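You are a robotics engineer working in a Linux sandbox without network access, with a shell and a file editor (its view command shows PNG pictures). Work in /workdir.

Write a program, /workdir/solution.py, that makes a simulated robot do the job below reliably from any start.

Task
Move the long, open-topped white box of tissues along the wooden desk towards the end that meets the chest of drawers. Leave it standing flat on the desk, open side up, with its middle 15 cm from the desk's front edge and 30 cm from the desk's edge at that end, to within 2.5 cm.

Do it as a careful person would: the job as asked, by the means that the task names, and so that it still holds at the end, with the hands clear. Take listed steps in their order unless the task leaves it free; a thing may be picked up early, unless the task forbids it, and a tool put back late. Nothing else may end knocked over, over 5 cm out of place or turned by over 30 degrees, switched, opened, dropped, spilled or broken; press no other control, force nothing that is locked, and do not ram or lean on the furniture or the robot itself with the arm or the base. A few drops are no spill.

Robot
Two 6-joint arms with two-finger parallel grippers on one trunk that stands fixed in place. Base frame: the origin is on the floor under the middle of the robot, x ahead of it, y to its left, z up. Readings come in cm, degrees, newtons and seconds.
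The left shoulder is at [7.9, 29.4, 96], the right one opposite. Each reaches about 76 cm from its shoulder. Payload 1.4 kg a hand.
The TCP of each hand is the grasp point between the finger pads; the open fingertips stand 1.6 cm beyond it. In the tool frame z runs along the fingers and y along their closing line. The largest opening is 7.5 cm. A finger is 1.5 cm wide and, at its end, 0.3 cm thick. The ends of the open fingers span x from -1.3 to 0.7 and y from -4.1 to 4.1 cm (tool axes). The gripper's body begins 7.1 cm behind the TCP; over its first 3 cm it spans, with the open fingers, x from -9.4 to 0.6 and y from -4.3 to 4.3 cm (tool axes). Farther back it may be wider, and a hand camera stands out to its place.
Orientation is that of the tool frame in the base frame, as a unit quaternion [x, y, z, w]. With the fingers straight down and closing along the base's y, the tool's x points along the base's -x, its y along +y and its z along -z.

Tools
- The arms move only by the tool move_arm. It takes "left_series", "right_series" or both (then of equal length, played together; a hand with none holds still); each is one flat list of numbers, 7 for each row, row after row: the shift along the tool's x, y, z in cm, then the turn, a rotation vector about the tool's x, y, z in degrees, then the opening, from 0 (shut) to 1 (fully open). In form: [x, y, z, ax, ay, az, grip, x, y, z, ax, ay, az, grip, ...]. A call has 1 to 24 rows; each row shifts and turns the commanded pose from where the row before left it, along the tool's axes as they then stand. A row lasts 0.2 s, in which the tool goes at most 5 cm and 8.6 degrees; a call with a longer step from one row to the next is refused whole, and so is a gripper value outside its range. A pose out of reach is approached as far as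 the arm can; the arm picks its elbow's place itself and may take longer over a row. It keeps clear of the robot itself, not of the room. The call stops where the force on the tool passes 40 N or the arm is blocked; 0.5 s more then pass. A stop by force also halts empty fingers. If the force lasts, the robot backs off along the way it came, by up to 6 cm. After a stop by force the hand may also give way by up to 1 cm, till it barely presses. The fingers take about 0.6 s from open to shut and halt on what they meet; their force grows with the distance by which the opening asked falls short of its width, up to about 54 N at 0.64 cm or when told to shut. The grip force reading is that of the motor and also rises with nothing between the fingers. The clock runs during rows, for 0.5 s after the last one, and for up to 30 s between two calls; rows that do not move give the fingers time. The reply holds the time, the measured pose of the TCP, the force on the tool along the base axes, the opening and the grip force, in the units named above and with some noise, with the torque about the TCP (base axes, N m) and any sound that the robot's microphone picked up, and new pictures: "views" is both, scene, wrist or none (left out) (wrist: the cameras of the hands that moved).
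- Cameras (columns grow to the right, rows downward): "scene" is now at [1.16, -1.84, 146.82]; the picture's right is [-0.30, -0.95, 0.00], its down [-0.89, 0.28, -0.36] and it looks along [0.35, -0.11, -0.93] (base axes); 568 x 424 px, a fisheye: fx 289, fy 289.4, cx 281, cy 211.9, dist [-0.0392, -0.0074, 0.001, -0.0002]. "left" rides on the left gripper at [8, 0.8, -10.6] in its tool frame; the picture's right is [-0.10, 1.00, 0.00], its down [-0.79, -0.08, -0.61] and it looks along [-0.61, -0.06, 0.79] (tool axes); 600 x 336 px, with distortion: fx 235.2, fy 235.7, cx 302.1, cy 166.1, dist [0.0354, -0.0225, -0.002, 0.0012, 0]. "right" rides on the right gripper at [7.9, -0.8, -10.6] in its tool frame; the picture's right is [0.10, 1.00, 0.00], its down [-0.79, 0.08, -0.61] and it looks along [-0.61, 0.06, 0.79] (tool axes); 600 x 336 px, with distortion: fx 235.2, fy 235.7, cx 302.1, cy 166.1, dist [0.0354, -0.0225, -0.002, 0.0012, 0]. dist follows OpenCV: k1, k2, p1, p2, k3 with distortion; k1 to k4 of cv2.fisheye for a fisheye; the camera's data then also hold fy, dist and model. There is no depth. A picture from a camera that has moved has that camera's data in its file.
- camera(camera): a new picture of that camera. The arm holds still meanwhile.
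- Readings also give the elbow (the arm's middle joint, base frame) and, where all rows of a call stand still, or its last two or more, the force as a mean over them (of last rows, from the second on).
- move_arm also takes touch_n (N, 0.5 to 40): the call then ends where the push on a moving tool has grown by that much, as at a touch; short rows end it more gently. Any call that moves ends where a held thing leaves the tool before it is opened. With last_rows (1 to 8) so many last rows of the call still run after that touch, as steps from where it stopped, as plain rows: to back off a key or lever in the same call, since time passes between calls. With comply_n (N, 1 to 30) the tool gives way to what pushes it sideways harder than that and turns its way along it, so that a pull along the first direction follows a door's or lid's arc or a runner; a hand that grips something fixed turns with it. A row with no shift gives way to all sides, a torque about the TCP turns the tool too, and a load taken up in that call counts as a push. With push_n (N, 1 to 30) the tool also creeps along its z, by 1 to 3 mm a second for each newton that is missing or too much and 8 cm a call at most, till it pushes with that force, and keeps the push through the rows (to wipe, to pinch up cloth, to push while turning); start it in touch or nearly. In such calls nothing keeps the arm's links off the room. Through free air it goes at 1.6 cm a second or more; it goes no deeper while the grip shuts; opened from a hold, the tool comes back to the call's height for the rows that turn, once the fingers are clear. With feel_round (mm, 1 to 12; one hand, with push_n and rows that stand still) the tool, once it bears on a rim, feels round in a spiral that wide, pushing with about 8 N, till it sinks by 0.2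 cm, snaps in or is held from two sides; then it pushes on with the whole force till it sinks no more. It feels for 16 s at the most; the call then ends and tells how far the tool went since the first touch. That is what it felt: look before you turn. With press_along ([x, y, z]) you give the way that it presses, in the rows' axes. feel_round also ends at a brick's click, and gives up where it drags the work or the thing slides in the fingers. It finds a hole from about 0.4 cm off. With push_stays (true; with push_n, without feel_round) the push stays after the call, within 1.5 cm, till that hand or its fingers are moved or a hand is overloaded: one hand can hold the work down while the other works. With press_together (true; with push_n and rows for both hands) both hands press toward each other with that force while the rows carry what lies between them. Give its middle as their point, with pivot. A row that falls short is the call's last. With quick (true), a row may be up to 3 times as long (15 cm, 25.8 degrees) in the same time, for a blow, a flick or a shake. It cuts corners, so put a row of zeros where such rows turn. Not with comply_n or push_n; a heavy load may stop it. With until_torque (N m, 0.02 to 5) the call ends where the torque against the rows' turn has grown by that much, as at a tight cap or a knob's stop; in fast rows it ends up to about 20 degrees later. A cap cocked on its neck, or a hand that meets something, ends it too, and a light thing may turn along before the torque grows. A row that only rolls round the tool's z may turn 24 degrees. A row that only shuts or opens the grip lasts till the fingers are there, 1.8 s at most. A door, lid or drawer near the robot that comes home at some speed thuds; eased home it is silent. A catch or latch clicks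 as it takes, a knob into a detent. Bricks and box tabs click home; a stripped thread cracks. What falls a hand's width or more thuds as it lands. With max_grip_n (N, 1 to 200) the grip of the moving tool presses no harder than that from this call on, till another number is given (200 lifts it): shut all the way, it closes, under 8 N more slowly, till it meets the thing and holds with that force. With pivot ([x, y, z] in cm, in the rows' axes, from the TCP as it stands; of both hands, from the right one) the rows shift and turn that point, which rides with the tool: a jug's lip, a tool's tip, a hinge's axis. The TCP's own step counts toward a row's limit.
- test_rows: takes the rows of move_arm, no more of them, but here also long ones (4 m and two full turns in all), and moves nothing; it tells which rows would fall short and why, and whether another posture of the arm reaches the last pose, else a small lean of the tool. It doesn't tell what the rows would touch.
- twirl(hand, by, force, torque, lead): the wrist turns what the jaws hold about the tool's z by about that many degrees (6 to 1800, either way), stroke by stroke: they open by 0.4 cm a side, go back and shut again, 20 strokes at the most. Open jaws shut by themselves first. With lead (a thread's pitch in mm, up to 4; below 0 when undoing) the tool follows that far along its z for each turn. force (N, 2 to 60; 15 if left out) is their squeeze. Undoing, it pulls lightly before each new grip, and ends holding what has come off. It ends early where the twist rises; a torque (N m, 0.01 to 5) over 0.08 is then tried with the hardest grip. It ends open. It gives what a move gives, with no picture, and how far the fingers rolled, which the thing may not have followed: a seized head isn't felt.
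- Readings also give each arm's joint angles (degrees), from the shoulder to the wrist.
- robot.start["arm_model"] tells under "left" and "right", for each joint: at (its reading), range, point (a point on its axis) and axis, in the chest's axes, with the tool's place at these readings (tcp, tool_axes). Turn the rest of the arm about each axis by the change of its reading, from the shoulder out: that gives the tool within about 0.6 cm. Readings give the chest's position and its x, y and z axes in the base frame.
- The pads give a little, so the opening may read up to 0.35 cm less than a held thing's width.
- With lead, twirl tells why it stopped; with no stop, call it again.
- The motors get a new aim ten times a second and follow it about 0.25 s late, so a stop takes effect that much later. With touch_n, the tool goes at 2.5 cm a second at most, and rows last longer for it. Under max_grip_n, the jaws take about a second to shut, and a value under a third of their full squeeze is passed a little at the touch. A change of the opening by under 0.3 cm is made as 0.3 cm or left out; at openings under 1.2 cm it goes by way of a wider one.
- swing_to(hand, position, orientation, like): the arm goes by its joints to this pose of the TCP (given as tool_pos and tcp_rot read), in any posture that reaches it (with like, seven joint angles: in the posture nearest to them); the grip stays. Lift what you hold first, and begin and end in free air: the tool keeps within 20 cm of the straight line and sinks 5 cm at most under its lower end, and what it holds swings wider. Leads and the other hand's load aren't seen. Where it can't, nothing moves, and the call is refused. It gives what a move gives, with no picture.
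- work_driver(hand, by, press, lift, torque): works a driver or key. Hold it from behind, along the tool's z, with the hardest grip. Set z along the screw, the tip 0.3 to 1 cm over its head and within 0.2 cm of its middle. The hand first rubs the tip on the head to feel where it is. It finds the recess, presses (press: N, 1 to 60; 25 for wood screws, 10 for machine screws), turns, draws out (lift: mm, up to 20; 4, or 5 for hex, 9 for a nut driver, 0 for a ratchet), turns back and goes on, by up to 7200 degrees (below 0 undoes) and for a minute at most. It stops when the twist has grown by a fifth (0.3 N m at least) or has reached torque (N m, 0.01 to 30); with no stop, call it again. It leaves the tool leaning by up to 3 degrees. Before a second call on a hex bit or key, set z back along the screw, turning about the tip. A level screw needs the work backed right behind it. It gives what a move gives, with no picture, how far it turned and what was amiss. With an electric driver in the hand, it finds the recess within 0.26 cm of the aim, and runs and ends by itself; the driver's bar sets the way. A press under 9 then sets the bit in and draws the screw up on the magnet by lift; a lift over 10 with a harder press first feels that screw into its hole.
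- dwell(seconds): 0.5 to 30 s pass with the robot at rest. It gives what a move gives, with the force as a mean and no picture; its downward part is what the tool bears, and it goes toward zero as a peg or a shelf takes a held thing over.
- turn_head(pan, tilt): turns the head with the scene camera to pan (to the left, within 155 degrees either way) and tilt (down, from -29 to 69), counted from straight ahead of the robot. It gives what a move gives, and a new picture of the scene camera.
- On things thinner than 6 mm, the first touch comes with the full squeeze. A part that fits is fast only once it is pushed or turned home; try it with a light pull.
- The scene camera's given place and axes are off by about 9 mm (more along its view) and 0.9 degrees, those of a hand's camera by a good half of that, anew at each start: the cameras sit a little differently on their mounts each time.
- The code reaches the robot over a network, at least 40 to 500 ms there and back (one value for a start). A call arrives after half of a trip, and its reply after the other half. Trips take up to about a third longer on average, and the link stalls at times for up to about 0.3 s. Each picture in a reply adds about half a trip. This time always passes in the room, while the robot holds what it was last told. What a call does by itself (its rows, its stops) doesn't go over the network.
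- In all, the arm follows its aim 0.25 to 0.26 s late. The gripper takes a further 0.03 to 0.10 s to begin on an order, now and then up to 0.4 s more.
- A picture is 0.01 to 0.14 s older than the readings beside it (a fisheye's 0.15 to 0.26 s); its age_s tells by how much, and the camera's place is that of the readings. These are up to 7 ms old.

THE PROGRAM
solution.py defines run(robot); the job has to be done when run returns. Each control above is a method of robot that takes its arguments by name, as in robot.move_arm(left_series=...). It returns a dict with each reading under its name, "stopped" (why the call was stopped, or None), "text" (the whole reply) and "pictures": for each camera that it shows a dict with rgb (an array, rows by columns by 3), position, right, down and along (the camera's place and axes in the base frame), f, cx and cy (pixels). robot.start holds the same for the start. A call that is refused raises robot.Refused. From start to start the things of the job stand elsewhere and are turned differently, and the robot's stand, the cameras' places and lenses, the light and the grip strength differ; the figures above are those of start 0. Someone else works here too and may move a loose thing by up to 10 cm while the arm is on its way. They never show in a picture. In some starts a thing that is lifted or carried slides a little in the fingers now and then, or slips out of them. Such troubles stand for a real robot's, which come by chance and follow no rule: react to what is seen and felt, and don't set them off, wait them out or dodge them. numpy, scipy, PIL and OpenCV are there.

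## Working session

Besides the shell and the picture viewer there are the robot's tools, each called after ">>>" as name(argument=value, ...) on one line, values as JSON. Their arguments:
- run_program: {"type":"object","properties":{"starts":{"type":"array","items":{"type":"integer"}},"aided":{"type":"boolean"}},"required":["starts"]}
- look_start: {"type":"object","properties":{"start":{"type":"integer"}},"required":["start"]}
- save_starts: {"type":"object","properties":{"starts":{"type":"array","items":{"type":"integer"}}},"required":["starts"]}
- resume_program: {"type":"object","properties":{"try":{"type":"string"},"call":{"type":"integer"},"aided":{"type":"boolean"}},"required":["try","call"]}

Start 0 reads:
time_s: 0.0
left_tool_pos: [40.48, 18.92, 91.09]
left_tcp_rot: [0.002, 1.0, 0.003, 0.002]
left_contact_force: [-0.2, -0.2, -0.1]
left_ft_torque: [-0.02, 0.02, -0.02]
left_width: 7.49
left_grasp_force: 0.0
left_joint angles: [16.1, 30.5, 0.0, 81.5, 67.9, 90.3, 15.9]
left_elbow: [20.81, 25.69, 118.7]
right_tool_pos: [26.25, -46.63, 101.21]
right_tcp_rot: [0.002, 1.0, -0.005, 0.0]
right_contact_force: [-0.5, -0.3, -0.6]
right_ft_torque: [0.01, 0.02, -0.03]
right_width: 7.49
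right_grasp_force: 0.0
right_joint angles: [-33.7, 5.6, 0.0, 91.3, 82.8, 90.5, -33.5]
right_elbow: [9.81, -32.51, 122.3]
chest position: [-0.01, 0.01, 96.0]
chest axes: [[1.0, -0.0002, 0.0], [0.0002, 1.0, 0.0], [0.0, 0.0, 1.0]]
head pan, tilt: [-17.7, 68.8]
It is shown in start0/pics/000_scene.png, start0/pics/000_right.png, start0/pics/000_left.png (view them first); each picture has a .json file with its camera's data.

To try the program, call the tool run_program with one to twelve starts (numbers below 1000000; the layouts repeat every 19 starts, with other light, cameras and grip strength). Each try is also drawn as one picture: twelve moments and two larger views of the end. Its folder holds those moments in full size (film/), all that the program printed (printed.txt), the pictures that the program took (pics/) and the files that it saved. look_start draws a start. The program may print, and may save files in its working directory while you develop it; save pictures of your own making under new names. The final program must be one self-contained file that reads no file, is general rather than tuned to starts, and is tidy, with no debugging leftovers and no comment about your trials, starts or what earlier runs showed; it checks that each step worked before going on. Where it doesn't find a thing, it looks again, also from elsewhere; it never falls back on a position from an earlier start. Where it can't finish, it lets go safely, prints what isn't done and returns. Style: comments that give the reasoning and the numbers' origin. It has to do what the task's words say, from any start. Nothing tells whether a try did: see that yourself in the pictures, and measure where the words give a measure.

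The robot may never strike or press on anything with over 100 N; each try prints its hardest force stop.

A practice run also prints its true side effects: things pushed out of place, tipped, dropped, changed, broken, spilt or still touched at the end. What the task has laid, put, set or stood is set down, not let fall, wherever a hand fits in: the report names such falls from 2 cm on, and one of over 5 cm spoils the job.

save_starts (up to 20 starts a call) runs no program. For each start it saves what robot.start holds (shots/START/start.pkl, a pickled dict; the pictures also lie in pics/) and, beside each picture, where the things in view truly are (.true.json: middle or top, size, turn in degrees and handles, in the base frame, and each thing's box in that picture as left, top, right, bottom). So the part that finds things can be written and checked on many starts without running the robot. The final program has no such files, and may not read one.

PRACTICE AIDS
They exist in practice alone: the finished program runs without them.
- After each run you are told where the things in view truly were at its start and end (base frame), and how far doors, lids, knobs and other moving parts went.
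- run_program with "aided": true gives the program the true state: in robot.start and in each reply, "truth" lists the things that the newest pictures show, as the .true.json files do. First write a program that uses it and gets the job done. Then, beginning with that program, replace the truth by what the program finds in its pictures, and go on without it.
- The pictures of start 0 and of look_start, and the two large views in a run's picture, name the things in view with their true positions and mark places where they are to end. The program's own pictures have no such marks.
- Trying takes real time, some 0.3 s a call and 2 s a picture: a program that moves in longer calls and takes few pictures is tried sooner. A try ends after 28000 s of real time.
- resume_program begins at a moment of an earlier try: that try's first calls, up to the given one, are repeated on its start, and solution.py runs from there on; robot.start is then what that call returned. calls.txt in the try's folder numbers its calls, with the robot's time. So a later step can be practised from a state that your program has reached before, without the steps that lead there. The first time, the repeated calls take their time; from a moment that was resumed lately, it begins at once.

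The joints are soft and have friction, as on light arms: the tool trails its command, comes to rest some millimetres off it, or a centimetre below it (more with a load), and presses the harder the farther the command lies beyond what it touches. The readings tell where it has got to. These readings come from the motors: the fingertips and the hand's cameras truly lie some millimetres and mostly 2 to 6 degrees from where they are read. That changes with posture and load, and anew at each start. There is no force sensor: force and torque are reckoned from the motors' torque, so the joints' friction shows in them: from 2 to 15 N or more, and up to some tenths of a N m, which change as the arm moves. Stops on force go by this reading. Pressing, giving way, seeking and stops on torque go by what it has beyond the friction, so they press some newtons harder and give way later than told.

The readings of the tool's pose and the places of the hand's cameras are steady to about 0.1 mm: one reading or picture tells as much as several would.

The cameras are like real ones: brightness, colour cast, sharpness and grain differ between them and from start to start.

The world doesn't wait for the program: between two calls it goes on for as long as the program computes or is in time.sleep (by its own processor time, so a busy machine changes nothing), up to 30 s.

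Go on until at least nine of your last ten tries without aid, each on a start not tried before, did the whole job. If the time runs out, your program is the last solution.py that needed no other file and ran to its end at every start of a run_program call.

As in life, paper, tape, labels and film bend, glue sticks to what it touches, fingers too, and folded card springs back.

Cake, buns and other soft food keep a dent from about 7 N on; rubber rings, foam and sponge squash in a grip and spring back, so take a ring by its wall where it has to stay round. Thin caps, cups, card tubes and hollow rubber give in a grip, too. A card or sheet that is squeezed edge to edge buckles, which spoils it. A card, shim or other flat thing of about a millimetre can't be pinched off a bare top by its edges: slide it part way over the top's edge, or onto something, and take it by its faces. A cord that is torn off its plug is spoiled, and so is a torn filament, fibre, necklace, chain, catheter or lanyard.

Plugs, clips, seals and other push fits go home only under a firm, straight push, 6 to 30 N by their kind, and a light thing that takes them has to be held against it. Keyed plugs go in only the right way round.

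```bash
cd /workdir; ls -laR . | head -50; cat start0/pics/*.json
```

```text
.:
total 16
drwxr-xr-x  4 agent agent 4096 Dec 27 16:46 .
drwxr-xr-x 22 root  root  4096 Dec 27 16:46 ..
drwxr-xr-x  2 agent agent 4096 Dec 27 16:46 pics
drwxr-xr-x  3 agent agent 4096 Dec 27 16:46 start0

./pics:
total 8
drwxr-xr-x 2 agent agent 4096 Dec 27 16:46 .
drwxr-xr-x 4 agent agent 4096 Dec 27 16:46 ..

./start0:
total 12
drwxr-xr-x 3 agent agent 4096 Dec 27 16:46 .
drwxr-xr-x 4 agent agent 4096 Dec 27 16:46 ..
drwxr-xr-x 2 agent agent 4096 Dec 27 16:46 pics

./start0/pics:
total 896
drwxr-xr-x 2 agent agent   4096 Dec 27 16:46 .
drwxr-xr-x 3 agent agent   4096 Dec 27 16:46 ..
-rw-r--r-- 1 agent agent    272 Jan  1  1970 000_left.json
-rw-r--r-- 1 agent agent 259415 Jan  1  1970 000_left.png
-rw-r--r-- 1 agent agent    276 Jan  1  1970 000_right.json
-rw-r--r-- 1 agent agent 301117 Jan  1  1970 000_right.png
-rw-r--r-- 1 agent agent    271 Jan  1  1970 000_scene.json
-rw-r--r-- 1 agent agent 329713 Jan  1  1970 000_scene.png
{"position": [32.42, 19.7, 101.71], "right": [0.1012, 0.9948, 0.005], "down": [0.7846, -0.0829, 0.6144], "along": [0.6117, -0.0583, -0.789], "f": 235.2, "cx": 302.1, "cy": 166.1, "fy": 235.7, "dist": [0.0354, -0.0225, -0.002, 0.0012, 0], "model": "radial", "age_s": 0.041}{"position": [18.38, -47.24, 111.74], "right": [-0.0934, 0.9956, -0.0088], "down": [0.7884, 0.0793, 0.6101], "along": [0.6081, 0.0499, -0.7923], "f": 235.2, "cx": 302.1, "cy": 166.1, "fy": 235.7, "dist": [0.0354, -0.0225, -0.002, 0.0012, 0], "model": "radial", "age_s": 0.034}{"position": [1.16, -1.84, 146.82], "right": [-0.3047, -0.9525, 0.0], "down": [-0.8877, 0.284, -0.3624], "along": [0.3451, -0.1104, -0.932], "f": 289.0, "cx": 281.0, "cy": 211.9, "fy": 289.4, "dist": [-0.0392, -0.0074, 0.001,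 -0.0002], "model": "fisheye", "age_s": 0.209}
```

View /workdir/start0/pics/000_scene.png

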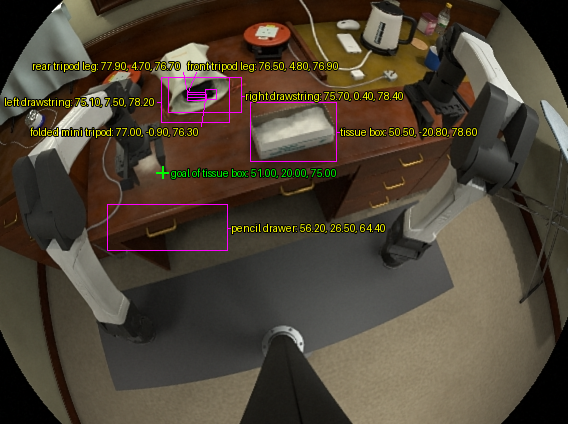

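View /workdir/start0/pics/000_right.png

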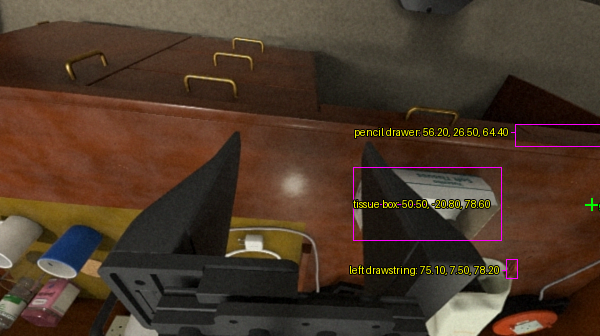

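View /workdir/start0/pics/000_left.png

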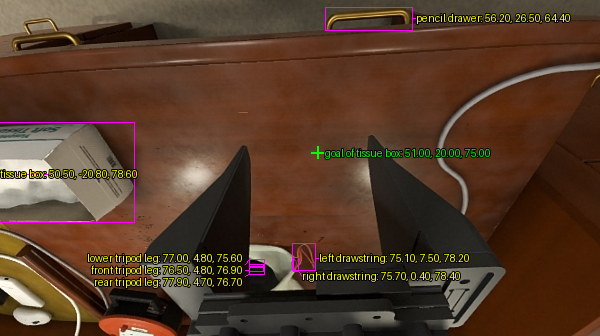

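>>> save_starts(starts=[0,1,2,3,4,5,6,7,8,9,10,11,12,13,14,15,16,17,18])

```text
shots/0: start.pkl, pics/000_scene.true.json, pics/000_right.true.json, pics/000_left.true.json
shots/1: start.pkl, pics/000_scene.true.json, pics/000_right.true.json, pics/000_left.true.json
shots/2: start.pkl, pics/000_scene.true.json, pics/000_right.true.json, pics/000_left.true.json
shots/3: start.pkl, pics/000_scene.true.json, pics/000_right.true.json, pics/000_left.true.json
shots/4: start.pkl, pics/000_scene.true.json, pics/000_right.true.json, pics/000_left.true.json
shots/5: start.pkl, pics/000_scene.true.json, pics/000_right.true.json, pics/000_left.true.json
shots/6: start.pkl, pics/000_scene.true.json, pics/000_right.true.json, pics/000_left.true.json
shots/7: start.pkl, pics/000_scene.true.json, pics/000_right.true.json, pics/000_left.true.json
shots/8: start.pkl, pics/000_scene.true.json, pics/000_right.true.json, pics/000_left.true.json
shots/9: start.pkl, pics/000_scene.true.json, pics/000_right.true.json, pics/000_left.true.json
shots/10: start.pkl, pics/000_scene.true.json, pics/000_right.true.json, pics/000_left.true.json
shots/11: start.pkl, pics/000_scene.true.json, pics/000_right.true.json, pics/000_left.true.json
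shots/12: start.pkl, pics/000_scene.true.json, pics/000_right.true.json, pics/000_left.true.json
shots/13: start.pkl, pics/000_scene.true.json, pics/000_right.true.json, pics/000_left.true.json
shots/14: start.pkl, pics/000_scene.true.json, pics/000_right.true.json, pics/000_left.true.json
shots/15: start.pkl, pics/000_scene.true.json, pics/000_right.true.json, pics/000_left.true.json
shots/16: start.pkl, pics/000_scene.true.json, pics/000_right.true.json, pics/000_left.true.json
shots/17: start.pkl, pics/000_scene.true.json, pics/000_right.true.json, pics/000_left.true.json
shots/18: start.pkl, pics/000_scene.true.json, pics/000_right.true.json, pics/000_left.true.json
```

```bash
cd /workdir; ls shots/0/pics; cat shots/0/pics/*.true.json; echo; python3 -c "
import pickle,numpy as np
s=pickle.load(open('shots/0/start.pkl','rb'))
for k,v in s.items():
    if k=='pictures':
        for c,p in v.items(): print(c,{a:(b if a!='rgb' else b.shape) for a,b in p.items()})
    else: print(k,repr(v))
"; nproc; free -g; python3 -c "import cv2,scipy,numpy,sys;print(cv2.__version__,scipy.__version__,numpy.__version__,sys.version)"; pip list 2>/dev/null
```

```text
000_left.json
000_left.png
000_left.true.json
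000_right.json
000_right.png
000_right.true.json
000_scene.json
000_scene.png
000_scene.true.json
{"time_s": 0.0, "things": [{"name": "tissue box", "centre": [50.5, -20.8, 78.6], "size": [23.2, 11.8, 7.2], "yaw": -90.0, "tilt": 0, "foot_top_z": [75.0, 82.2], "box": [-21, 122, 134, 222]}, {"name": "desk front strip", "top": [49.5, -45.0, 75.0], "size": [152.0, 23.0], "yaw": -90.0}, {"name": "pencil drawer", "centre": [56.2, 26.5, 64.4], "handles": [[35.9, 26.5, 66.1]], "moves": "slides", "axis": [-1.0, 0.0, 0.0], "now": 0.0, "shut_open": [0.0, 31.2], "box": [325, 7, 412, 30]}, {"name": "left drawstring", "centre": [75.1, 7.5, 78.2], "corners": [[78.0, -7.2, 80.1], [77.7, 18.4, 75.4], [71.5, 16.8, 75.2], [77.9, -7.2, 79.6]], "top_z": 83.9, "box": [292, 243, 315, 270]}, {"name": "front tripod leg", "centre": [76.5, 4.8, 76.9], "moves": "turns", "axis": [0.62, -0.08, 0.78], "pivot": [76.2, 1.6, 76.8], "now": -0.0, "shut_open": [0.0, 55.0], "box": [249, 264, 263, 271]}, {"name": "right drawstring", "centre": [75.7, 0.4, 78.4], "corners": [[77.8, -10.9, 75.4], [73.8, 15.3, 78.0], [73.8, 15.3, 78.0], [77.4, -10.9, 75.4]], "top_z": 83.6, "box": [293, 257, 298, 271]}, {"name": "lower tripod leg", "centre": [77.0, 4.8, 75.6], "moves": "turns", "axis": [-0.98, 0.11, 0.15], "pivot": [76.6, 1.5, 75.6], "now": -0.0, "shut_open": [0.0, 55.0], "box": [249, 259, 264, 266]}, {"name": "rear tripod leg", "centre": [77.9, 4.7, 76.7], "moves": "turns", "axis": [0.36, -0.03, -0.93], "pivot": [77.4, 1.4, 76.7], "now": -0.0, "shut_open": [0.0, 55.0], "box": [249, 267, 264, 274]}, {"name": "folded mini tripod", "centre": [77.0, -0.9, 76.3], "size": [5.2, 3.8, 2.7], "yaw": -96.0, "tilt": 9, "foot_top_z": [74.6, 77.9]}]}{"time_s": 0.0, "things": [{"name": "tissue box", "centre": [50.5, -20.8, 78.6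], "size": [23.2, 11.8, 7.2], "yaw": -90.0, "tilt": 0, "foot_top_z": [75.0, 82.2], "box": [353, 167, 501, 240]}, {"name": "desk front strip", "top": [49.5, -45.0, 75.0], "size": [152.0, 23.0], "yaw": -90.0}, {"name": "pencil drawer", "centre": [56.2, 26.5, 64.4], "handles": [[35.9, 26.5, 66.1]], "moves": "slides", "axis": [-1.0, 0.0, 0.0], "now": 0.0, "shut_open": [0.0, 31.2], "box": [515, 124, 629, 146]}, {"name": "left drawstring", "centre": [75.1, 7.5, 78.2], "corners": [[78.0, -7.2, 80.1], [77.7, 18.4, 75.4], [71.5, 16.8, 75.2], [77.9, -7.2, 79.6]], "top_z": 83.9, "box": [506, 259, 517, 278]}, {"name": "front tripod leg", "centre": [76.5, 4.8, 76.9], "moves": "turns", "axis": [0.62, -0.08, 0.78], "pivot": [76.2, 1.6, 76.8], "now": -0.0, "shut_open": [0.0, 55.0]}, {"name": "right drawstring", "centre": [75.7, 0.4, 78.4], "corners": [[77.8, -10.9, 75.4], [73.8, 15.3, 78.0], [73.8, 15.3, 78.0], [77.4, -10.9, 75.4]], "top_z": 83.6}, {"name": "lower tripod leg", "centre": [77.0, 4.8, 75.6], "moves": "turns", "axis": [-0.98, 0.11, 0.15], "pivot": [76.6, 1.5, 75.6], "now": -0.0, "shut_open": [0.0, 55.0]}, {"name": "rear tripod leg", "centre": [77.9, 4.7, 76.7], "moves": "turns", "axis": [0.36, -0.03, -0.93], "pivot": [77.4, 1.4, 76.7], "now": -0.0, "shut_open": [0.0, 55.0]}, {"name": "folded mini tripod", "centre": [77.0, -0.9, 76.3], "size": [5.2, 3.8, 2.7], "yaw": -96.0, "tilt": 9, "foot_top_z": [74.6, 77.9]}]}{"time_s": 0.0, "things": [{"name": "tissue box", "centre": [50.5, -20.8, 78.6], "size": [23.2, 11.8, 7.2], "yaw": -90.0, "tilt": 0, "foot_top_z": [75.0, 82.2], "box": [250, 102, 336, 161]}, {"name": "desk front strip", "top": [49.5, -45.0, 75.0], "size": [152.0, 23.0], "yaw": -90.0}, {"name": "pencil drawer", "centre": [56.2, 26.5, 64.4], "handles": [[35.9, 26.5, 66.1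]], "moves": "slides", "axis": [-1.0, 0.0, 0.0], "now": 0.0, "shut_open": [0.0, 31.2], "box": [107, 204, 227, 250]}, {"name": "left drawstring", "centre": [75.1, 7.5, 78.2], "corners": [[78.0, -7.2, 80.1], [77.7, 18.4, 75.4], [71.5, 16.8, 75.2], [77.9, -7.2, 79.6]], "top_z": 83.9, "box": [161, 77, 229, 122]}, {"name": "front tripod leg", "centre": [76.5, 4.8, 76.9], "moves": "turns", "axis": [0.62, -0.08, 0.78], "pivot": [76.2, 1.6, 76.8], "now": -0.0, "shut_open": [0.0, 55.0], "box": [187, 94, 206, 100]}, {"name": "right drawstring", "centre": [75.7, 0.4, 78.4], "corners": [[77.8, -10.9, 75.4], [73.8, 15.3, 78.0], [73.8, 15.3, 78.0], [77.4, -10.9, 75.4]], "top_z": 83.6, "box": [168, 77, 241, 112]}, {"name": "lower tripod leg", "centre": [77.0, 4.8, 75.6], "moves": "turns", "axis": [-0.98, 0.11, 0.15], "pivot": [76.6, 1.5, 75.6], "now": -0.0, "shut_open": [0.0, 55.0]}, {"name": "rear tripod leg", "centre": [77.9, 4.7, 76.7], "moves": "turns", "axis": [0.36, -0.03, -0.93], "pivot": [77.4, 1.4, 76.7], "now": -0.0, "shut_open": [0.0, 55.0], "box": [187, 92, 205, 97]}, {"name": "folded mini tripod", "centre": [77.0, -0.9, 76.3], "size": [5.2, 3.8, 2.7], "yaw": -96.0, "tilt": 9, "foot_top_z": [74.6, 77.9], "box": [205, 89, 216, 99]}]}
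stopped None
text 'time_s: 0.0\nleft_tool_pos: [40.48, 18.92, 91.09]\nleft_tcp_rot: [0.002, 1.0, 0.003, 0.002]\nleft_contact_force: [-0.2, -0.2, -0.1]\nleft_ft_torque: [-0.02, 0.02, -0.02]\nleft_width: 7.49\nleft_grasp_force: 0.0\nleft_joint angles: [16.1, 30.5, 0.0, 81.5, 67.9, 90.3, 15.9]\nleft_elbow: [20.81, 25.69, 118.7]\nright_tool_pos: [26.25, -46.63, 101.21]\nright_tcp_rot: [0.002, 1.0, -0.005, 0.0]\nright_contact_force: [-0.5, -0.3, -0.6]\nright_ft_torque: [0.01, 0.02, -0.03]\nright_width: 7.49\nright_grasp_force: 0.0\nright_joint angles: [-33.7, 5.6, 0.0, 91.3, 82.8, 90.5, -33.5]\nright_elbow: [9.81, -32.51, 122.3]\nchest position: [-0.01, 0.01, 96.0]\nchest axes: [[1.0, -0.0002, 0.0], [0.0002, 1.0, 0.0], [0.0, 0.0, 1.0]]\nhead pan, tilt: [-17.7, 68.8]'
time_s 0.0
left_tool_pos [40.48, 18.92, 91.09]
left_tcp_rot [0.002, 1.0, 0.003, 0.002]
left_contact_force [-0.2, -0.2, -0.1]
left_ft_torque [-0.02, 0.02, -0.02]
left_width 7.49
left_grasp_force 0.0
left_joint angles [16.1, 30.5, 0.0, 81.5, 67.9, 90.3, 15.9]
left_elbow [20.81, 25.69, 118.7]
right_tool_pos [26.25, -46.63, 101.21]
right_tcp_rot [0.002, 1.0, -0.005, 0.0]
right_contact_force [-0.5, -0.3, -0.6]
right_ft_torque [0.01, 0.02, -0.03]
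right_width 7.49
right_grasp_force 0.0
right_joint angles [-33.7, 5.6, 0.0, 91.3, 82.8, 90.5, -33.5]
right_elbow [9.81, -32.51, 122.3]
chest position [-0.01, 0.01, 96.0]
chest axes [[1.0, -0.0002, 0.0], [0.0002, 1.0, 0.0], [0.0, 0.0, 1.0]]
head pan, tilt [-17.7, 68.8]
scene {'position': array([  1.16,  -1.84, 146.82]), 'right': array([-0.3047, -0.9525,  0.    ]), 'down': array([-0.8877,  0.284 , -0.3624]), 'along': array([ 0.3451, -0.1104, -0.932 ]), 'f': 289.0, 'cx': 281.0, 'cy': 211.9, 'fy': 289.4, 'dist': array([-0.0392, -0.0074,  0.001 , -0.0002]), 'model': 'fisheye', 'age_s': 0.209, 'rgb': (424, 568, 3)}
right {'position': array([ 18.38, -47.24, 111.74]), 'right': array([-0.0934,  0.9956, -0.0088]), 'down': array([0.7884, 0.0793, 0.6101]), 'along': array([ 0.6081,  0.0499, -0.7923]), 'f': 235.2, 'cx': 302.1, 'cy': 166.1, 'fy': 235.7, 'dist': array([ 0.0354, -0.0225, -0.002 ,  0.0012,  0.    ]), 'model': 'radial', 'age_s': 0.034, 'rgb': (336, 600, 3)}
left {'position': array([ 32.42,  19.7 , 101.71]), 'right': array([0.1012, 0.9948, 0.005 ]), 'down': array([ 0.7846, -0.0829,  0.6144]), 'along': array([ 0.6117, -0.0583, -0.789 ]), 'f': 235.2, 'cx': 302.1, 'cy': 166.1, 'fy': 235.7, 'dist': array([ 0.0354, -0.0225, -0.002 ,  0.0012,  0.    ]), 'model': 'radial', 'age_s': 0.041, 'rgb': (336, 600, 3)}
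arm_model {'left': {'at': [16.05, 30.49, 0.0, 81.47, 67.89, 90.32, 15.89], 'range': [[-148.0, 173.0], [-88.0, 118.0], [0.0, 0.0], [2.0, 175.0], [-88.0, 88.0], [2.0, 178.0], [-118.0, 118.0]], 'point': [[6.0, 30.0, -4.09], [7.92, 29.44, 0.0], [7.92, 29.44, 0.0], [20.8, 25.74, 22.75], [44.79, 18.84, 19.15], [48.6, 17.74, 11.76], [44.82, 18.85, 8.22]], 'axis': [[0.0, 0.0, -1.0], [0.2766, 0.961, 0.0], [0.0, 0.0, 0.0], [0.2766, 0.961, 0.0], [0.2766, 0.961, 0.0], [0.961, -0.2766, 0.0026], [-0.0041, -0.0047, 1.0]], 'slides': [False, False, False, False, False, False, False], 'tcp': [40.47, 18.92, -4.9], 'tool_axes': [[-1.0, 0.0029, -0.0041], [0.0029, 1.0, 0.0047], [0.0041, 0.0047, -1.0]]}, 'right': {'at': [-33.71, 5.63, 0.0, 91.33, 82.8, 90.45, -33.54], 'range': [[-148.0, 173.0], [-88.0, 118.0], [0.0, 0.0], [2.0, 175.0], [-88.0, 88.0], [2.0, 178.0], [-118.0, 118.0]], 'point': [[6.0, -30.0, -4.09], [7.67, -31.11, 0.0], [7.67, -31.11, 0.0], [9.82, -32.55, 26.27], [30.65, -46.45, 29.26], [33.96, -48.66, 21.88], [30.68, -46.5, 18.33]], 'axis': [[0.0, 0.0, 1.0], [0.5551, 0.8318, 0.0], [0.0, 0.0, 0.0], [0.5551, 0.8318, 0.0], [0.5551, 0.8318, 0.0], [-0.8318, 0.5551, -0.0043], [-0.0008, -0.009, -1.0]], 'slides': [False, False, False, False, False, False, False], 'tcp': [26.26, -46.6, 5.23], 'tool_axes': [[-1.0, 0.0031, 0.0008], [0.0031, 1.0, -0.009], [-0.0008, -0.009, -1.0]]}}
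2
               total        used        free      shared  buff/cache   available
Mem:               3           0           3           0           0           3
Swap:              0           0           0
4.12.0 1.16.1 2.3.5 3.13.15 (main, Aug  5 2026, 12:25:43) [GCC 15.3.0]
```

```bash
cd /workdir; mkdir -p dev; cat > dev/summ.py <<'E'
import pickle,json,numpy as np,cv2
ims=[]
for i in range(19):
    s=pickle.load(open(f'shots/{i}/start.pkl','rb'))
    t={}
    for c in ('scene','left','right'):
        for th in json.load(open(f'shots/{i}/pics/000_{c}.true.json'))['things']: t[th['name']]=th
    b=t.get('tissue box'); d=t.get('desk front strip')
    print(i,b['centre'],b['size'],b['yaw'],'|',d and (d['top'],d['size'],d['yaw']),'|',t.get('pencil drawer',{}).get('handles'),s['head pan, tilt'],s['left_tool_pos'],s['right_tool_pos'],s['chest position'],np.round(s['pictures']['scene']['position'],1),s['pictures']['scene']['f'],s['pictures']['scene']['rgb'].shape,s['pictures']['left']['f'], [k for k in t if 'tripod' not in k and 'drawstring' not in k][3:])
    im=s['pictures']['scene']['rgb'][:,:,::-1].copy()
    cv2.putText(im,str(i),(5,25),0,0.9,(0,255,0),2)
    ims.append(cv2.resize(im,(568,424)))
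ims.append(ims[0]*0)
for k in range(0,20,4):
    cv2.imwrite(f'dev/sheet{k//4}.png',np.vstack([np.hstack(ims[k:k+2]),np.hstack(ims[k+2:k+4])]))
E
python3 dev/summ.py
```

```text
0 [50.5, -20.8, 78.6] [23.2, 11.8, 7.2] -90.0 | ([49.5, -45.0, 75.0], [152.0, 23.0], -90.0) | [[35.9, 26.5, 66.1]] [-17.7, 68.8] [40.48, 18.92, 91.09] [26.25, -46.63, 101.21] [-0.01, 0.01, 96.0] [  1.2  -1.8 146.8] 289.0 (424, 568, 3) 235.2 []
1 [56.1, -11.9, 78.6] [23.2, 11.8, 7.2] -90.0 | ([54.5, -40.0, 75.0], [152.0, 23.0], -90.0) | [[40.9, 31.5, 66.1]] [-13.0, 35.7] [35.41, 24.22, 93.13] [28.05, -44.01, 96.36] [-0.0, -0.01, 96.0] [  5.   -2.2 151.5] 289.0 (424, 568, 3) 235.2 []
2 [47.8, -26.0, 78.6] [23.2, 11.8, 7.2] -90.0 | ([49.5, -40.0, 75.0], [152.0, 23.0], -90.0) | None [-2.5, 68.8] [31.35, 11.79, 97.62] [26.18, -46.59, 96.06] [0.0, 0.01, 96.01] [  1.4  -0.3 146.8] 289.0 (424, 568, 3) 235.2 []
3 [57.1, -29.3, 78.6] [23.2, 11.8, 7.2] -90.0 | ([49.5, -45.0, 75.0], [152.0, 23.0], -90.0) | None [8.7, 57.8] [25.94, 8.03, 99.44] [24.82, -48.04, 97.28] [0.01, 0.01, 95.99] [  2.9   1.2 148.1] 289.0 (424, 568, 3) 235.2 []
4 [62.3, -8.9, 78.6] [23.2, 11.8, 7.2] -90.0 | ([54.5, -40.0, 75.0], [152.0, 23.0], -90.0) | [[40.9, 31.5, 66.1]] [1.4, 42.9] [34.55, 19.27, 91.05] [35.79, -48.76, 90.48] [0.0, 0.01, 96.01] [  4.6   0.2 150.3] 289.0 (424, 568, 3) 235.2 ['top desk drawer', 'plug charger', 'plug of reel number fifteen']
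5 [45.1, -15.3, 78.6] [23.2, 11.8, 7.2] -90.0 | ([49.5, -45.0, 75.0], [152.0, 23.0], -90.0) | [[35.9, 26.5, 66.1]] [4.6, 63.9] [30.31, 14.25, 97.03] [30.26, -13.85, 100.34] [0.01, -0.01, 96.0] [  2.1   0.5 147.4] 289.0 (424, 568, 3) 235.2 ['cable drawer']
6 [58.4, -36.0, 78.6] [23.2, 11.8, 7.2] -90.0 | ([49.5, -50.0, 75.0], [152.0, 23.0], -90.0) | None [13.6, 68.8] [25.77, 8.36, 100.45] [22.91, -50.11, 96.66] [0.0, 0.0, 95.99] [  1.3   1.4 146.8] 289.0 (424, 568, 3) 235.2 []
7 [46.2, -35.0, 78.6] [23.2, 11.8, 7.2] -90.0 | ([49.5, -50.0, 75.0], [152.0, 23.0], -90.0) | None [-20.9, 61.1] [26.76, 4.8, 96.86] [39.85, -23.19, 91.06] [0.01, 0.0, 96.01] [  2.1  -2.6 147.7] 289.0 (424, 568, 3) 235.2 []
8 [59.9, -12.5, 78.6] [23.2, 11.8, 7.2] -90.0 | ([54.5, -50.0, 75.0], [152.0, 23.0], -90.0) | None [-17.6, 53.9] [30.0, 14.41, 98.77] [26.44, -45.81, 95.65] [0.01, -0.01, 95.99] [  3.1  -2.4 148.7] 289.0 (424, 568, 3) 235.2 []
9 [55.6, -35.3, 78.6] [23.2, 11.8, 7.2] -90.0 | ([54.5, -50.0, 75.0], [152.0, 23.0], -90.0) | None [-3.0, 68.8] [26.92, 4.52, 97.65] [28.31, -57.07, 95.14] [0.01, 0.01, 96.0] [  1.4  -0.3 146.8] 289.0 (424, 568, 3) 235.2 []
10 [53.0, -6.1, 78.6] [23.2, 11.8, 7.2] -90.0 | ([44.5, -40.0, 75.0], [152.0, 23.0], -90.0) | None [36.3, 57.8] [29.1, 16.3, 100.95] [36.65, -47.13, 90.5] [0.01, 0.01, 95.98] [  1.5   4.5 148.1] 289.0 (424, 568, 3) 235.2 ['plug of reel number fifteen', 'top desk drawer', 'cable drawer']
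11 [61.5, -30.9, 78.6] [23.2, 11.8, 7.2] -90.0 | ([54.5, -45.0, 75.0], [152.0, 23.0], -90.0) | None [-21.4, 56.5] [32.24, 8.31, 93.93] [30.55, -54.86, 91.25] [0.0, -0.0, 95.99] [  2.6  -2.8 148.3] 289.0 (424, 568, 3) 235.2 []
12 [58.2, -10.4, 78.6] [23.2, 11.8, 7.2] -90.0 | ([49.5, -45.0, 75.0], [152.0, 23.0], -90.0) | [[35.9, 26.5, 66.1]] [-20.7, 55.2] [30.44, 14.07, 99.08] [34.95, -50.35, 90.73] [0.02, -0.0, 96.0] [  2.8  -2.8 148.5] 289.0 (424, 568, 3) 235.2 ['top desk drawer', 'plug of reel number fifteen', 'pencil drawer']
13 [44.0, -23.0, 78.6] [23.2, 11.8, 7.2] -90.0 | ([49.5, -50.0, 75.0], [152.0, 23.0], -90.0) | [[35.9, 21.5, 66.1]] [-23.1, 50.6] [36.83, 13.96, 91.12] [24.85, -47.98, 100.3] [0.0, -0.02, 96.0] [  3.2  -3.3 149.1] 289.0 (424, 568, 3) 235.2 []
14 [55.1, -27.9, 78.6] [23.2, 11.8, 7.2] -90.0 | ([49.5, -50.0, 75.0], [152.0, 23.0], -90.0) | [[35.9, 21.5, 66.1]] [6.0, 41.2] [32.27, 8.71, 93.17] [29.85, -55.6, 95.25] [-0.01, -0.0, 96.01] [  4.7   1.  150.6] 289.0 (424, 568, 3) 235.2 []
15 [42.5, -15.0, 78.6] [23.2, 11.8, 7.2] -90.0 | ([44.5, -45.0, 75.0], [152.0, 23.0], -90.0) | [[30.9, 26.5, 66.1]] [-26.2, 47.4] [29.89, 15.08, 96.87] [36.65, -14.48, 91.13] [0.01, 0.01, 95.99] [  3.3  -3.9 149.6] 289.0 (424, 568, 3) 235.2 ['pencil drawer']
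16 [61.8, -21.9, 78.6] [23.2, 11.8, 7.2] -90.0 | ([54.5, -40.0, 75.0], [152.0, 23.0], -90.0) | None [25.6, 68.8] [30.36, 13.96, 95.74] [33.42, -51.95, 95.01] [0.01, -0.01, 96.01] [  0.9   2.6 146.8] 289.0 (424, 568, 3) 235.2 []
17 [52.5, -29.0, 78.6] [23.2, 11.8, 7.2] -90.0 | ([49.5, -45.0, 75.0], [152.0, 23.0], -90.0) | [[35.9, 26.5, 66.1]] [-9.5, 39.6] [31.86, 9.26, 91.07] [24.79, -48.11, 101.99] [-0.0, -0.02, 96.0] [  4.8  -1.6 150.9] 289.0 (424, 568, 3) 235.2 []
18 [50.4, -21.6, 78.6] [23.2, 11.8, 7.2] -90.0 | ([44.5, -40.0, 75.0], [152.0, 23.0], -90.0) | [[30.9, 31.5, 66.1]] [-11.1, 64.9] [35.5, 17.42, 91.07] [26.73, -45.54, 96.57] [-0.0, -0.02, 96.01] [  1.9  -1.3 147.2] 289.0 (424, 568, 3) 235.2 ['hard case clasp', 'cable drawer', 'plug charger']
```

View /workdir/dev/sheet0.png

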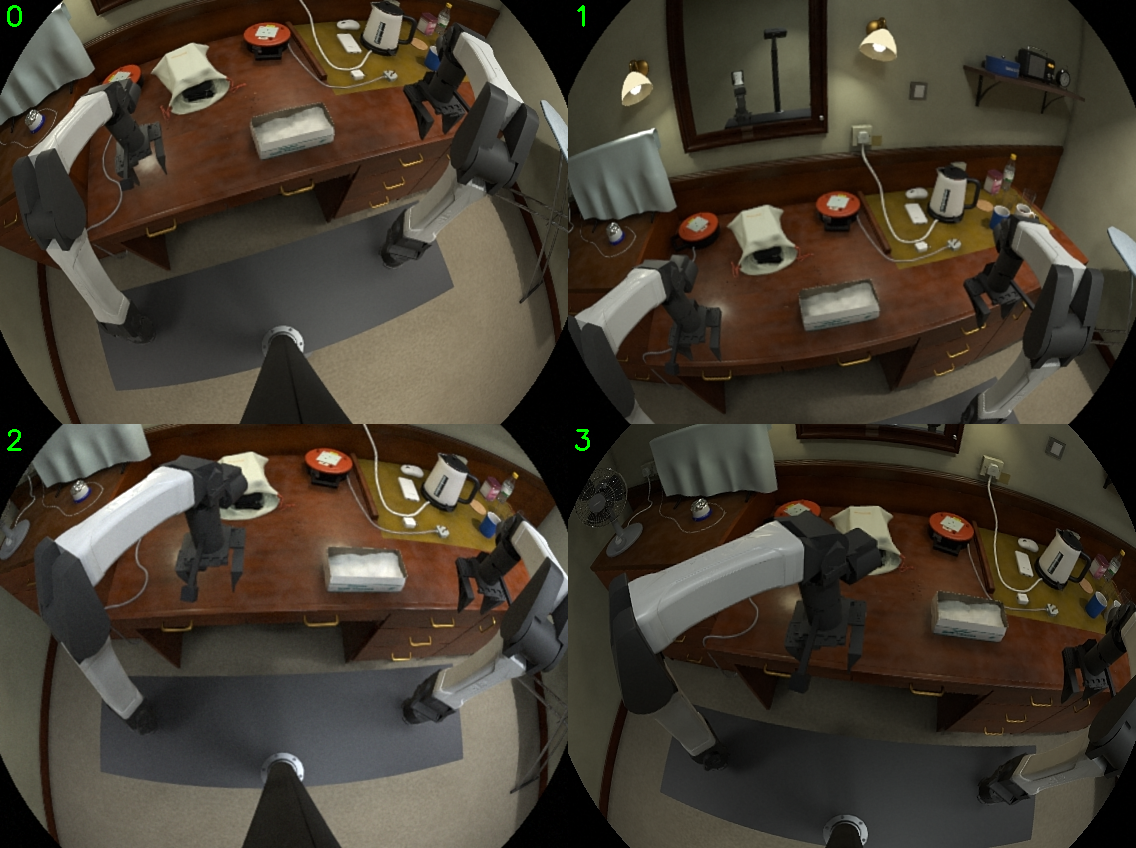

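View /workdir/dev/sheet1.png

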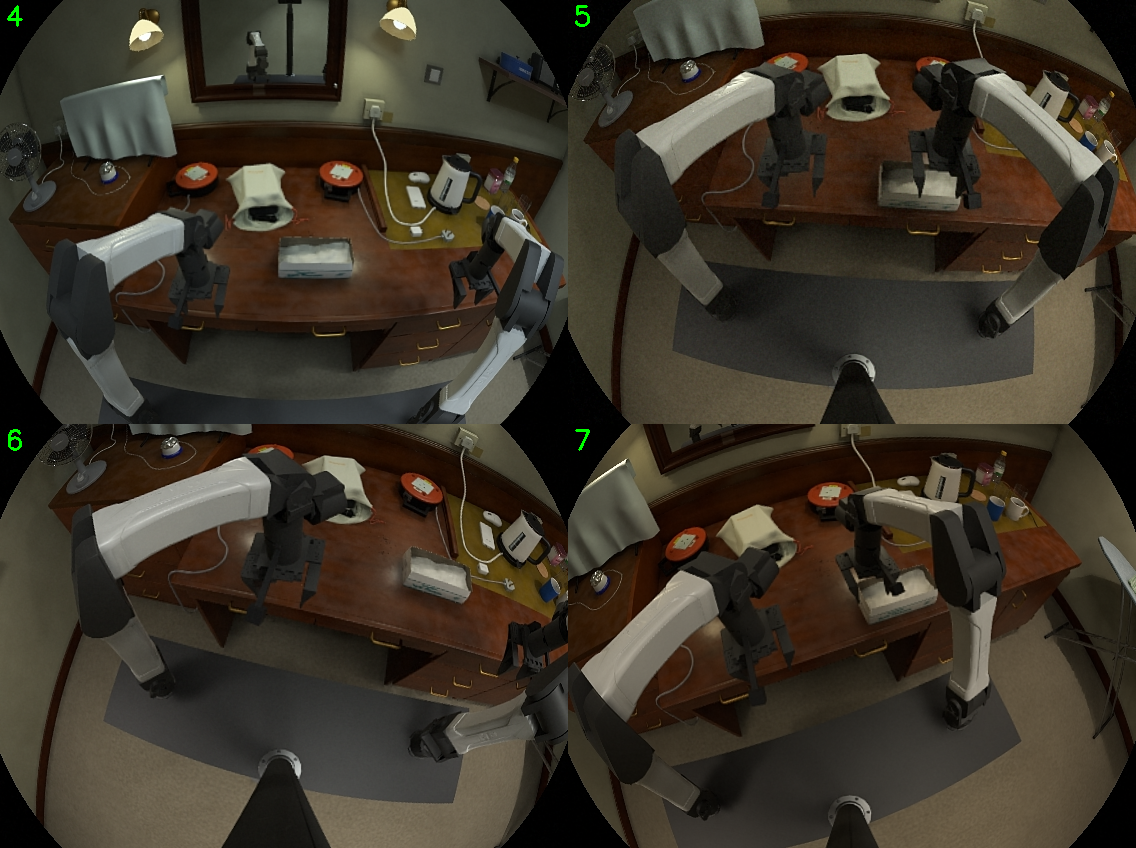

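View /workdir/dev/sheet2.png

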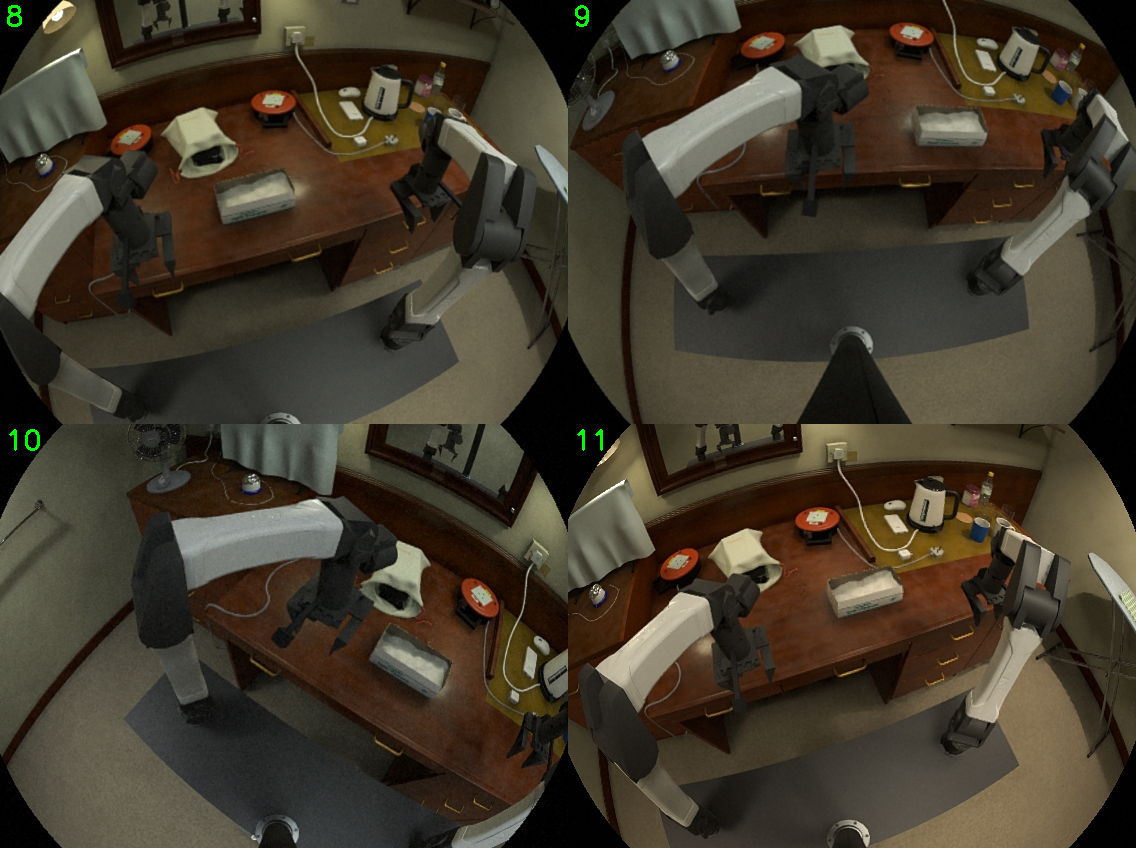

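View /workdir/dev/sheet3.png

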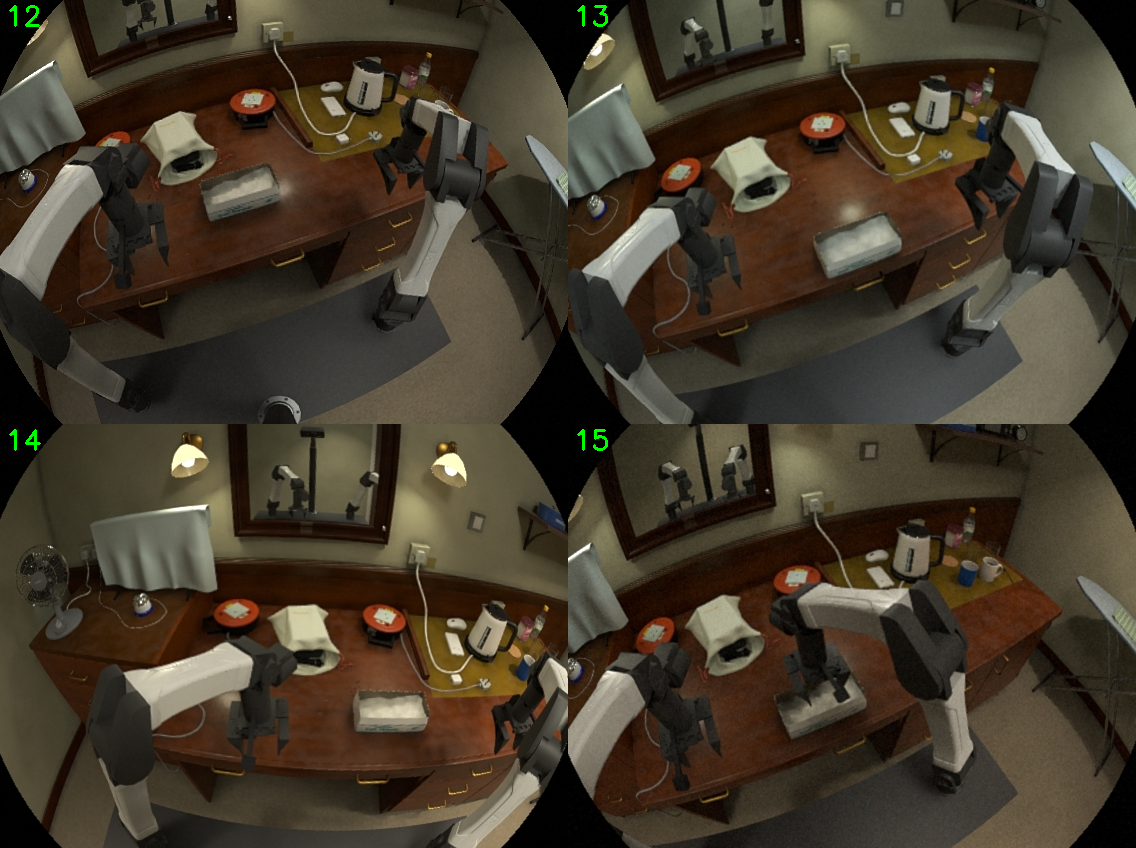

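View /workdir/dev/sheet4.png

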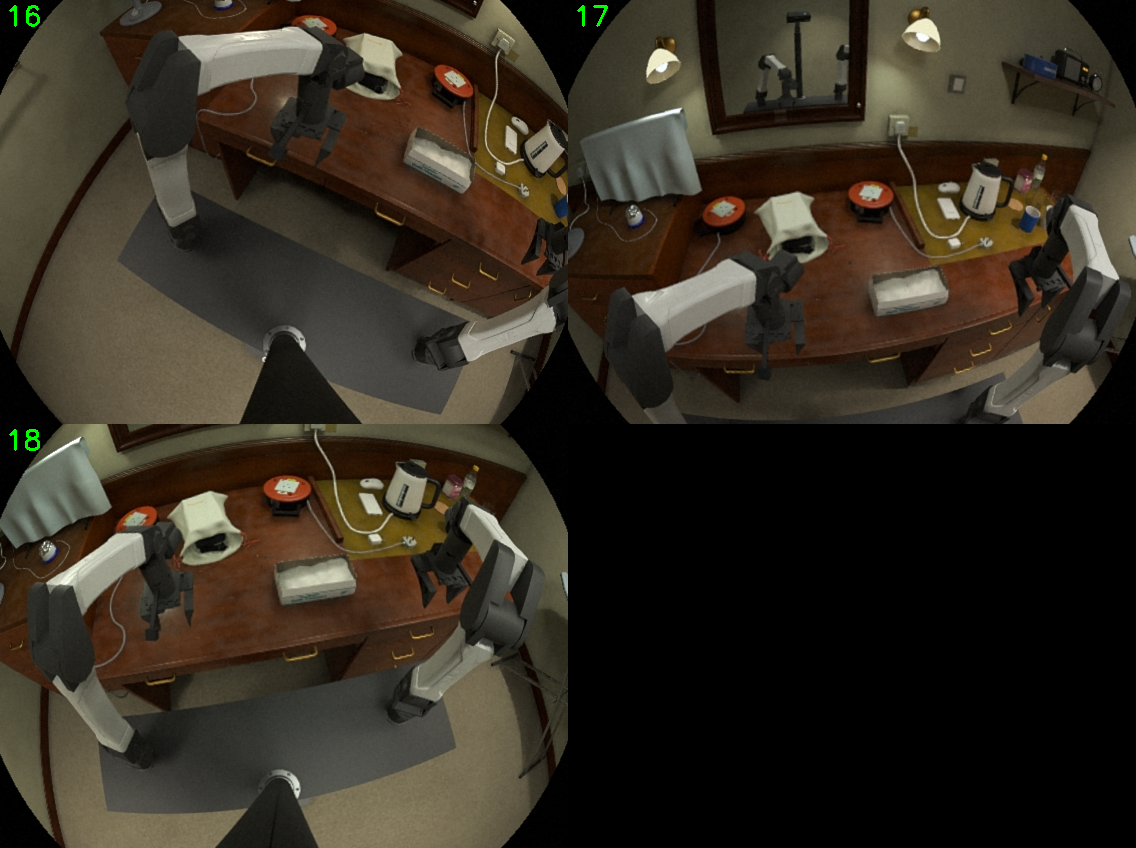

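```bash
cd /workdir; cat > dev/kin.py <<'E'
import numpy as np
from scipy.spatial.transform import Rotation as Rot
from scipy.optimize import least_squares
class Kin:
    def __init__(s,start,hand):
        m=start['arm_model'][hand]
        s.idx=[i for i in range(7) if np.linalg.norm(m['axis'][i])>0]
        s.at=np.array(m['at'])[s.idx]; s.rng=np.array(m['range'])[s.idx]
        s.pt=np.array(m['point'])[s.idx]+start['chest position']; s.ax=np.array(m['axis'])[s.idx]
        s.ax/=np.linalg.norm(s.ax,axis=1)[:,None]
        s.tcp=np.array(m['tcp'])+start['chest position']; s.R=np.array(m['tool_axes']).T
    def fk(s,q,pts=False):
        R=np.eye(3);t=np.zeros(3);P=[]
        for a,p,d in zip(s.ax,s.pt,np.radians(q-s.at)):
            P.append(R@p+t)
            r=Rot.from_rotvec(a*d).as_matrix()
            t=t+R@(p-r@p);R=R@r
        if pts: return R@s.tcp+t,R@s.R,np.array(P)
        return R@s.tcp+t,R@s.R
    def ik(s,p,R,q0=None):
        def f(q):
            a,b=s.fk(q)
            return np.r_[a-p,20*Rot.from_matrix(b@R.T).as_rotvec()]
        q0=s.at if q0 is None else q0
        r=least_squares(f,np.clip(q0,s.rng[:,0]+.1,s.rng[:,1]-.1),bounds=(s.rng[:,0],s.rng[:,1]))
        return r.x,np.linalg.norm(r.fun)
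DOWN=np.diag([-1.,1,-1])
def ori(yaw=0,tilt=0,roll=0):
    "fingers down, tilted forward by tilt, heading yaw, rolled about the fingers"
    return Rot.from_euler('z',yaw,degrees=True).as_matrix()@Rot.from_euler('y',-tilt,degrees=True).as_matrix()@DOWN@Rot.from_euler('z',roll,degrees=True).as_matrix()
E
cat > dev/t1.py <<'E'
import sys;sys.path.insert(0,'dev')
from kin import *
import pickle
np.set_printoptions(precision=1,suppress=True,linewidth=150)
s=pickle.load(open('shots/0/start.pkl','rb'))
L=Kin(s,'left');Rr=Kin(s,'right')
print(ori(0,30)[:,2])
for p,o in [((15,55,102),ori(70,0)),((12,55,102),ori(80,0)),((20,52,102),ori(55,0)),((40,30,105),ori(0,0)),((40,30,105),ori(0,20))]:
    q,e=L.ik(np.array(p),o);print(p,q,round(e,2),L.fk(q,True)[2][2])
for p,o in [((45,-21,100),ori(0,0)),((45,-21,92),ori(0,0)),((50,-32,90),ori(0,0)),((15,-55,102),ori(-70,0))]:
    q,e=Rr.ik(np.array(p),o);print(p,q,round(e,2),Rr.fk(q,True)[2][2])
E
python3 dev/t1.py
cat > solution.py <<'E'
import numpy as np
from scipy.spatial.transform import Rotation as Rot
import pickle
DOWN=np.diag([-1.,1,-1])
def ori(yaw=0,tilt=0,roll=0):
    return Rot.from_euler('z',yaw,degrees=True).as_matrix()@Rot.from_euler('y',-tilt,degrees=True).as_matrix()@DOWN@Rot.from_euler('z',roll,degrees=True).as_matrix()
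class Arm:
    def __init__(s,robot,hand):
        s.robot=robot;s.hand=hand;s.read(robot.start);s.p=s.mp.copy();s.R=s.mR.copy();s.g=1.0
    def read(s,r):
        s.mp=np.array(r[s.hand+'_tool_pos'],float);s.mR=Rot.from_quat(r[s.hand+'_tcp_rot']).as_matrix()
    def go(s,p,R=None,g=None,step=4,turn=7,rest=0,**kw):
        p=np.array(p,float);R=s.R if R is None else R;g=s.g if g is None else g
        rv=Rot.from_matrix(s.R.T@R).as_rotvec()
        n=int(max(1,np.ceil(np.linalg.norm(p-s.p)/step),np.ceil(np.degrees(np.linalg.norm(rv))/turn)))
        rows=[];Rk=s.R.copy();d=(p-s.p)/n
        for i in range(n):
            rows.append([*(Rk.T@d),*np.degrees(rv/n),g]);Rk=Rk@Rot.from_rotvec(rv/n).as_matrix()
        rows+=[[0]*6+[g]]*rest
        for i in range(0,len(rows),24):
            r=s.robot.move_arm(**{s.hand+'_series':[float(v) for row in rows[i:i+24] for v in row]},**kw)
        s.p,s.R,s.g=p,R,g;s.read(r)
        print(s.hand,'cmd',np.round(p,2),'got',s.mp,'rot err',np.round(np.degrees(Rot.from_matrix(s.mR@R.T).as_rotvec()),1),r['stopped'],r[s.hand+'_contact_force'],r[s.hand+'_joint angles'],r['time_s'])
        return r
def run(robot):
    L=Arm(robot,'left');R=Arm(robot,'right')
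    b=[t for t in robot.start['truth'] if t['name']=='tissue box'][0] if isinstance(robot.start['truth'],list) else None
    print(robot.start['truth'] if b is None else b)
    c=np.array(b['centre'])
    L.go([L.p[0],L.p[1],102])
    r=L.go([14,55,102],ori(75,0));print(r['text'])
    R.go([R.p[0],R.p[1],102])
    R.go([14,-55,102],ori(-75,0))
    for pan,tilt in [(0,55),(25,50),(45,45),(90,45),(-90,45),(-25,50)]:
        r=robot.turn_head(pan=pan,tilt=tilt)
    print(r['text'])
    R.go([c[0]-8,c[1],98],ori(0,0),views='both')
    R.go([c[0]-4,c[1],88],ori(0,0),views='both')
    R.go([c[0]-4,c[1]-11.6,88],ori(0,0),views='both')
    R.go([c[0]-4,c[1]-11.6,88],ori(0,-20),views='both')
    R.go([c[0]-12,c[1],84],ori(0,30),views='both')
    R.go([30,-45,102],ori(0,0))
    L.go([35,40,102],ori(0,0),views='both')
    L.go([38,35,95],ori(30,0),views='both')
    L.go([38,40,92],ori(0,0),views='both')
E
```

```text
[ 0.5  0.  -0.9]
(15, 55, 102) [-70.2   8.8  85.9  85.2  90.   -0.2] 0.0 [  8.   35.7 122.1]
(12, 55, 102) [-77.    6.9  88.2  85.   90.    3. ] 0.0 [  7.2  35.  122.2]
(20, 52, 102) [-57.1   7.7  87.2  85.1  90.   -2.1] 0.0 [  9.   34.7 122.2]
(40, 30, 105) [ 0.  21.2 65.5 88.  90.   0. ] 2.33 [ 17.5  30.  120.6]
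(40, 30, 105) [ 0.   8.  79.8 72.2 90.   0. ] 0.0 [ 11.7  30.  122.1]
(45, -21, 100) [11.7 37.4 51.2 88.  89.9 11.7] 1.46 [ 23.7 -26.3 117. ]
(45, -21, 92) [11.7 40.4 63.5 76.1 90.  11.7] 0.0 [ 24.7 -26.1 116.1]
(50, -32, 90) [-2.4 54.  44.  82.  90.  -2.4] 0.0 [ 29.3 -31.  111.5]
(15, -55, 102) [-70.2   8.9  85.9  85.3  90.   -0.2] 0.0 [  8.1 -35.7 122.1]
```

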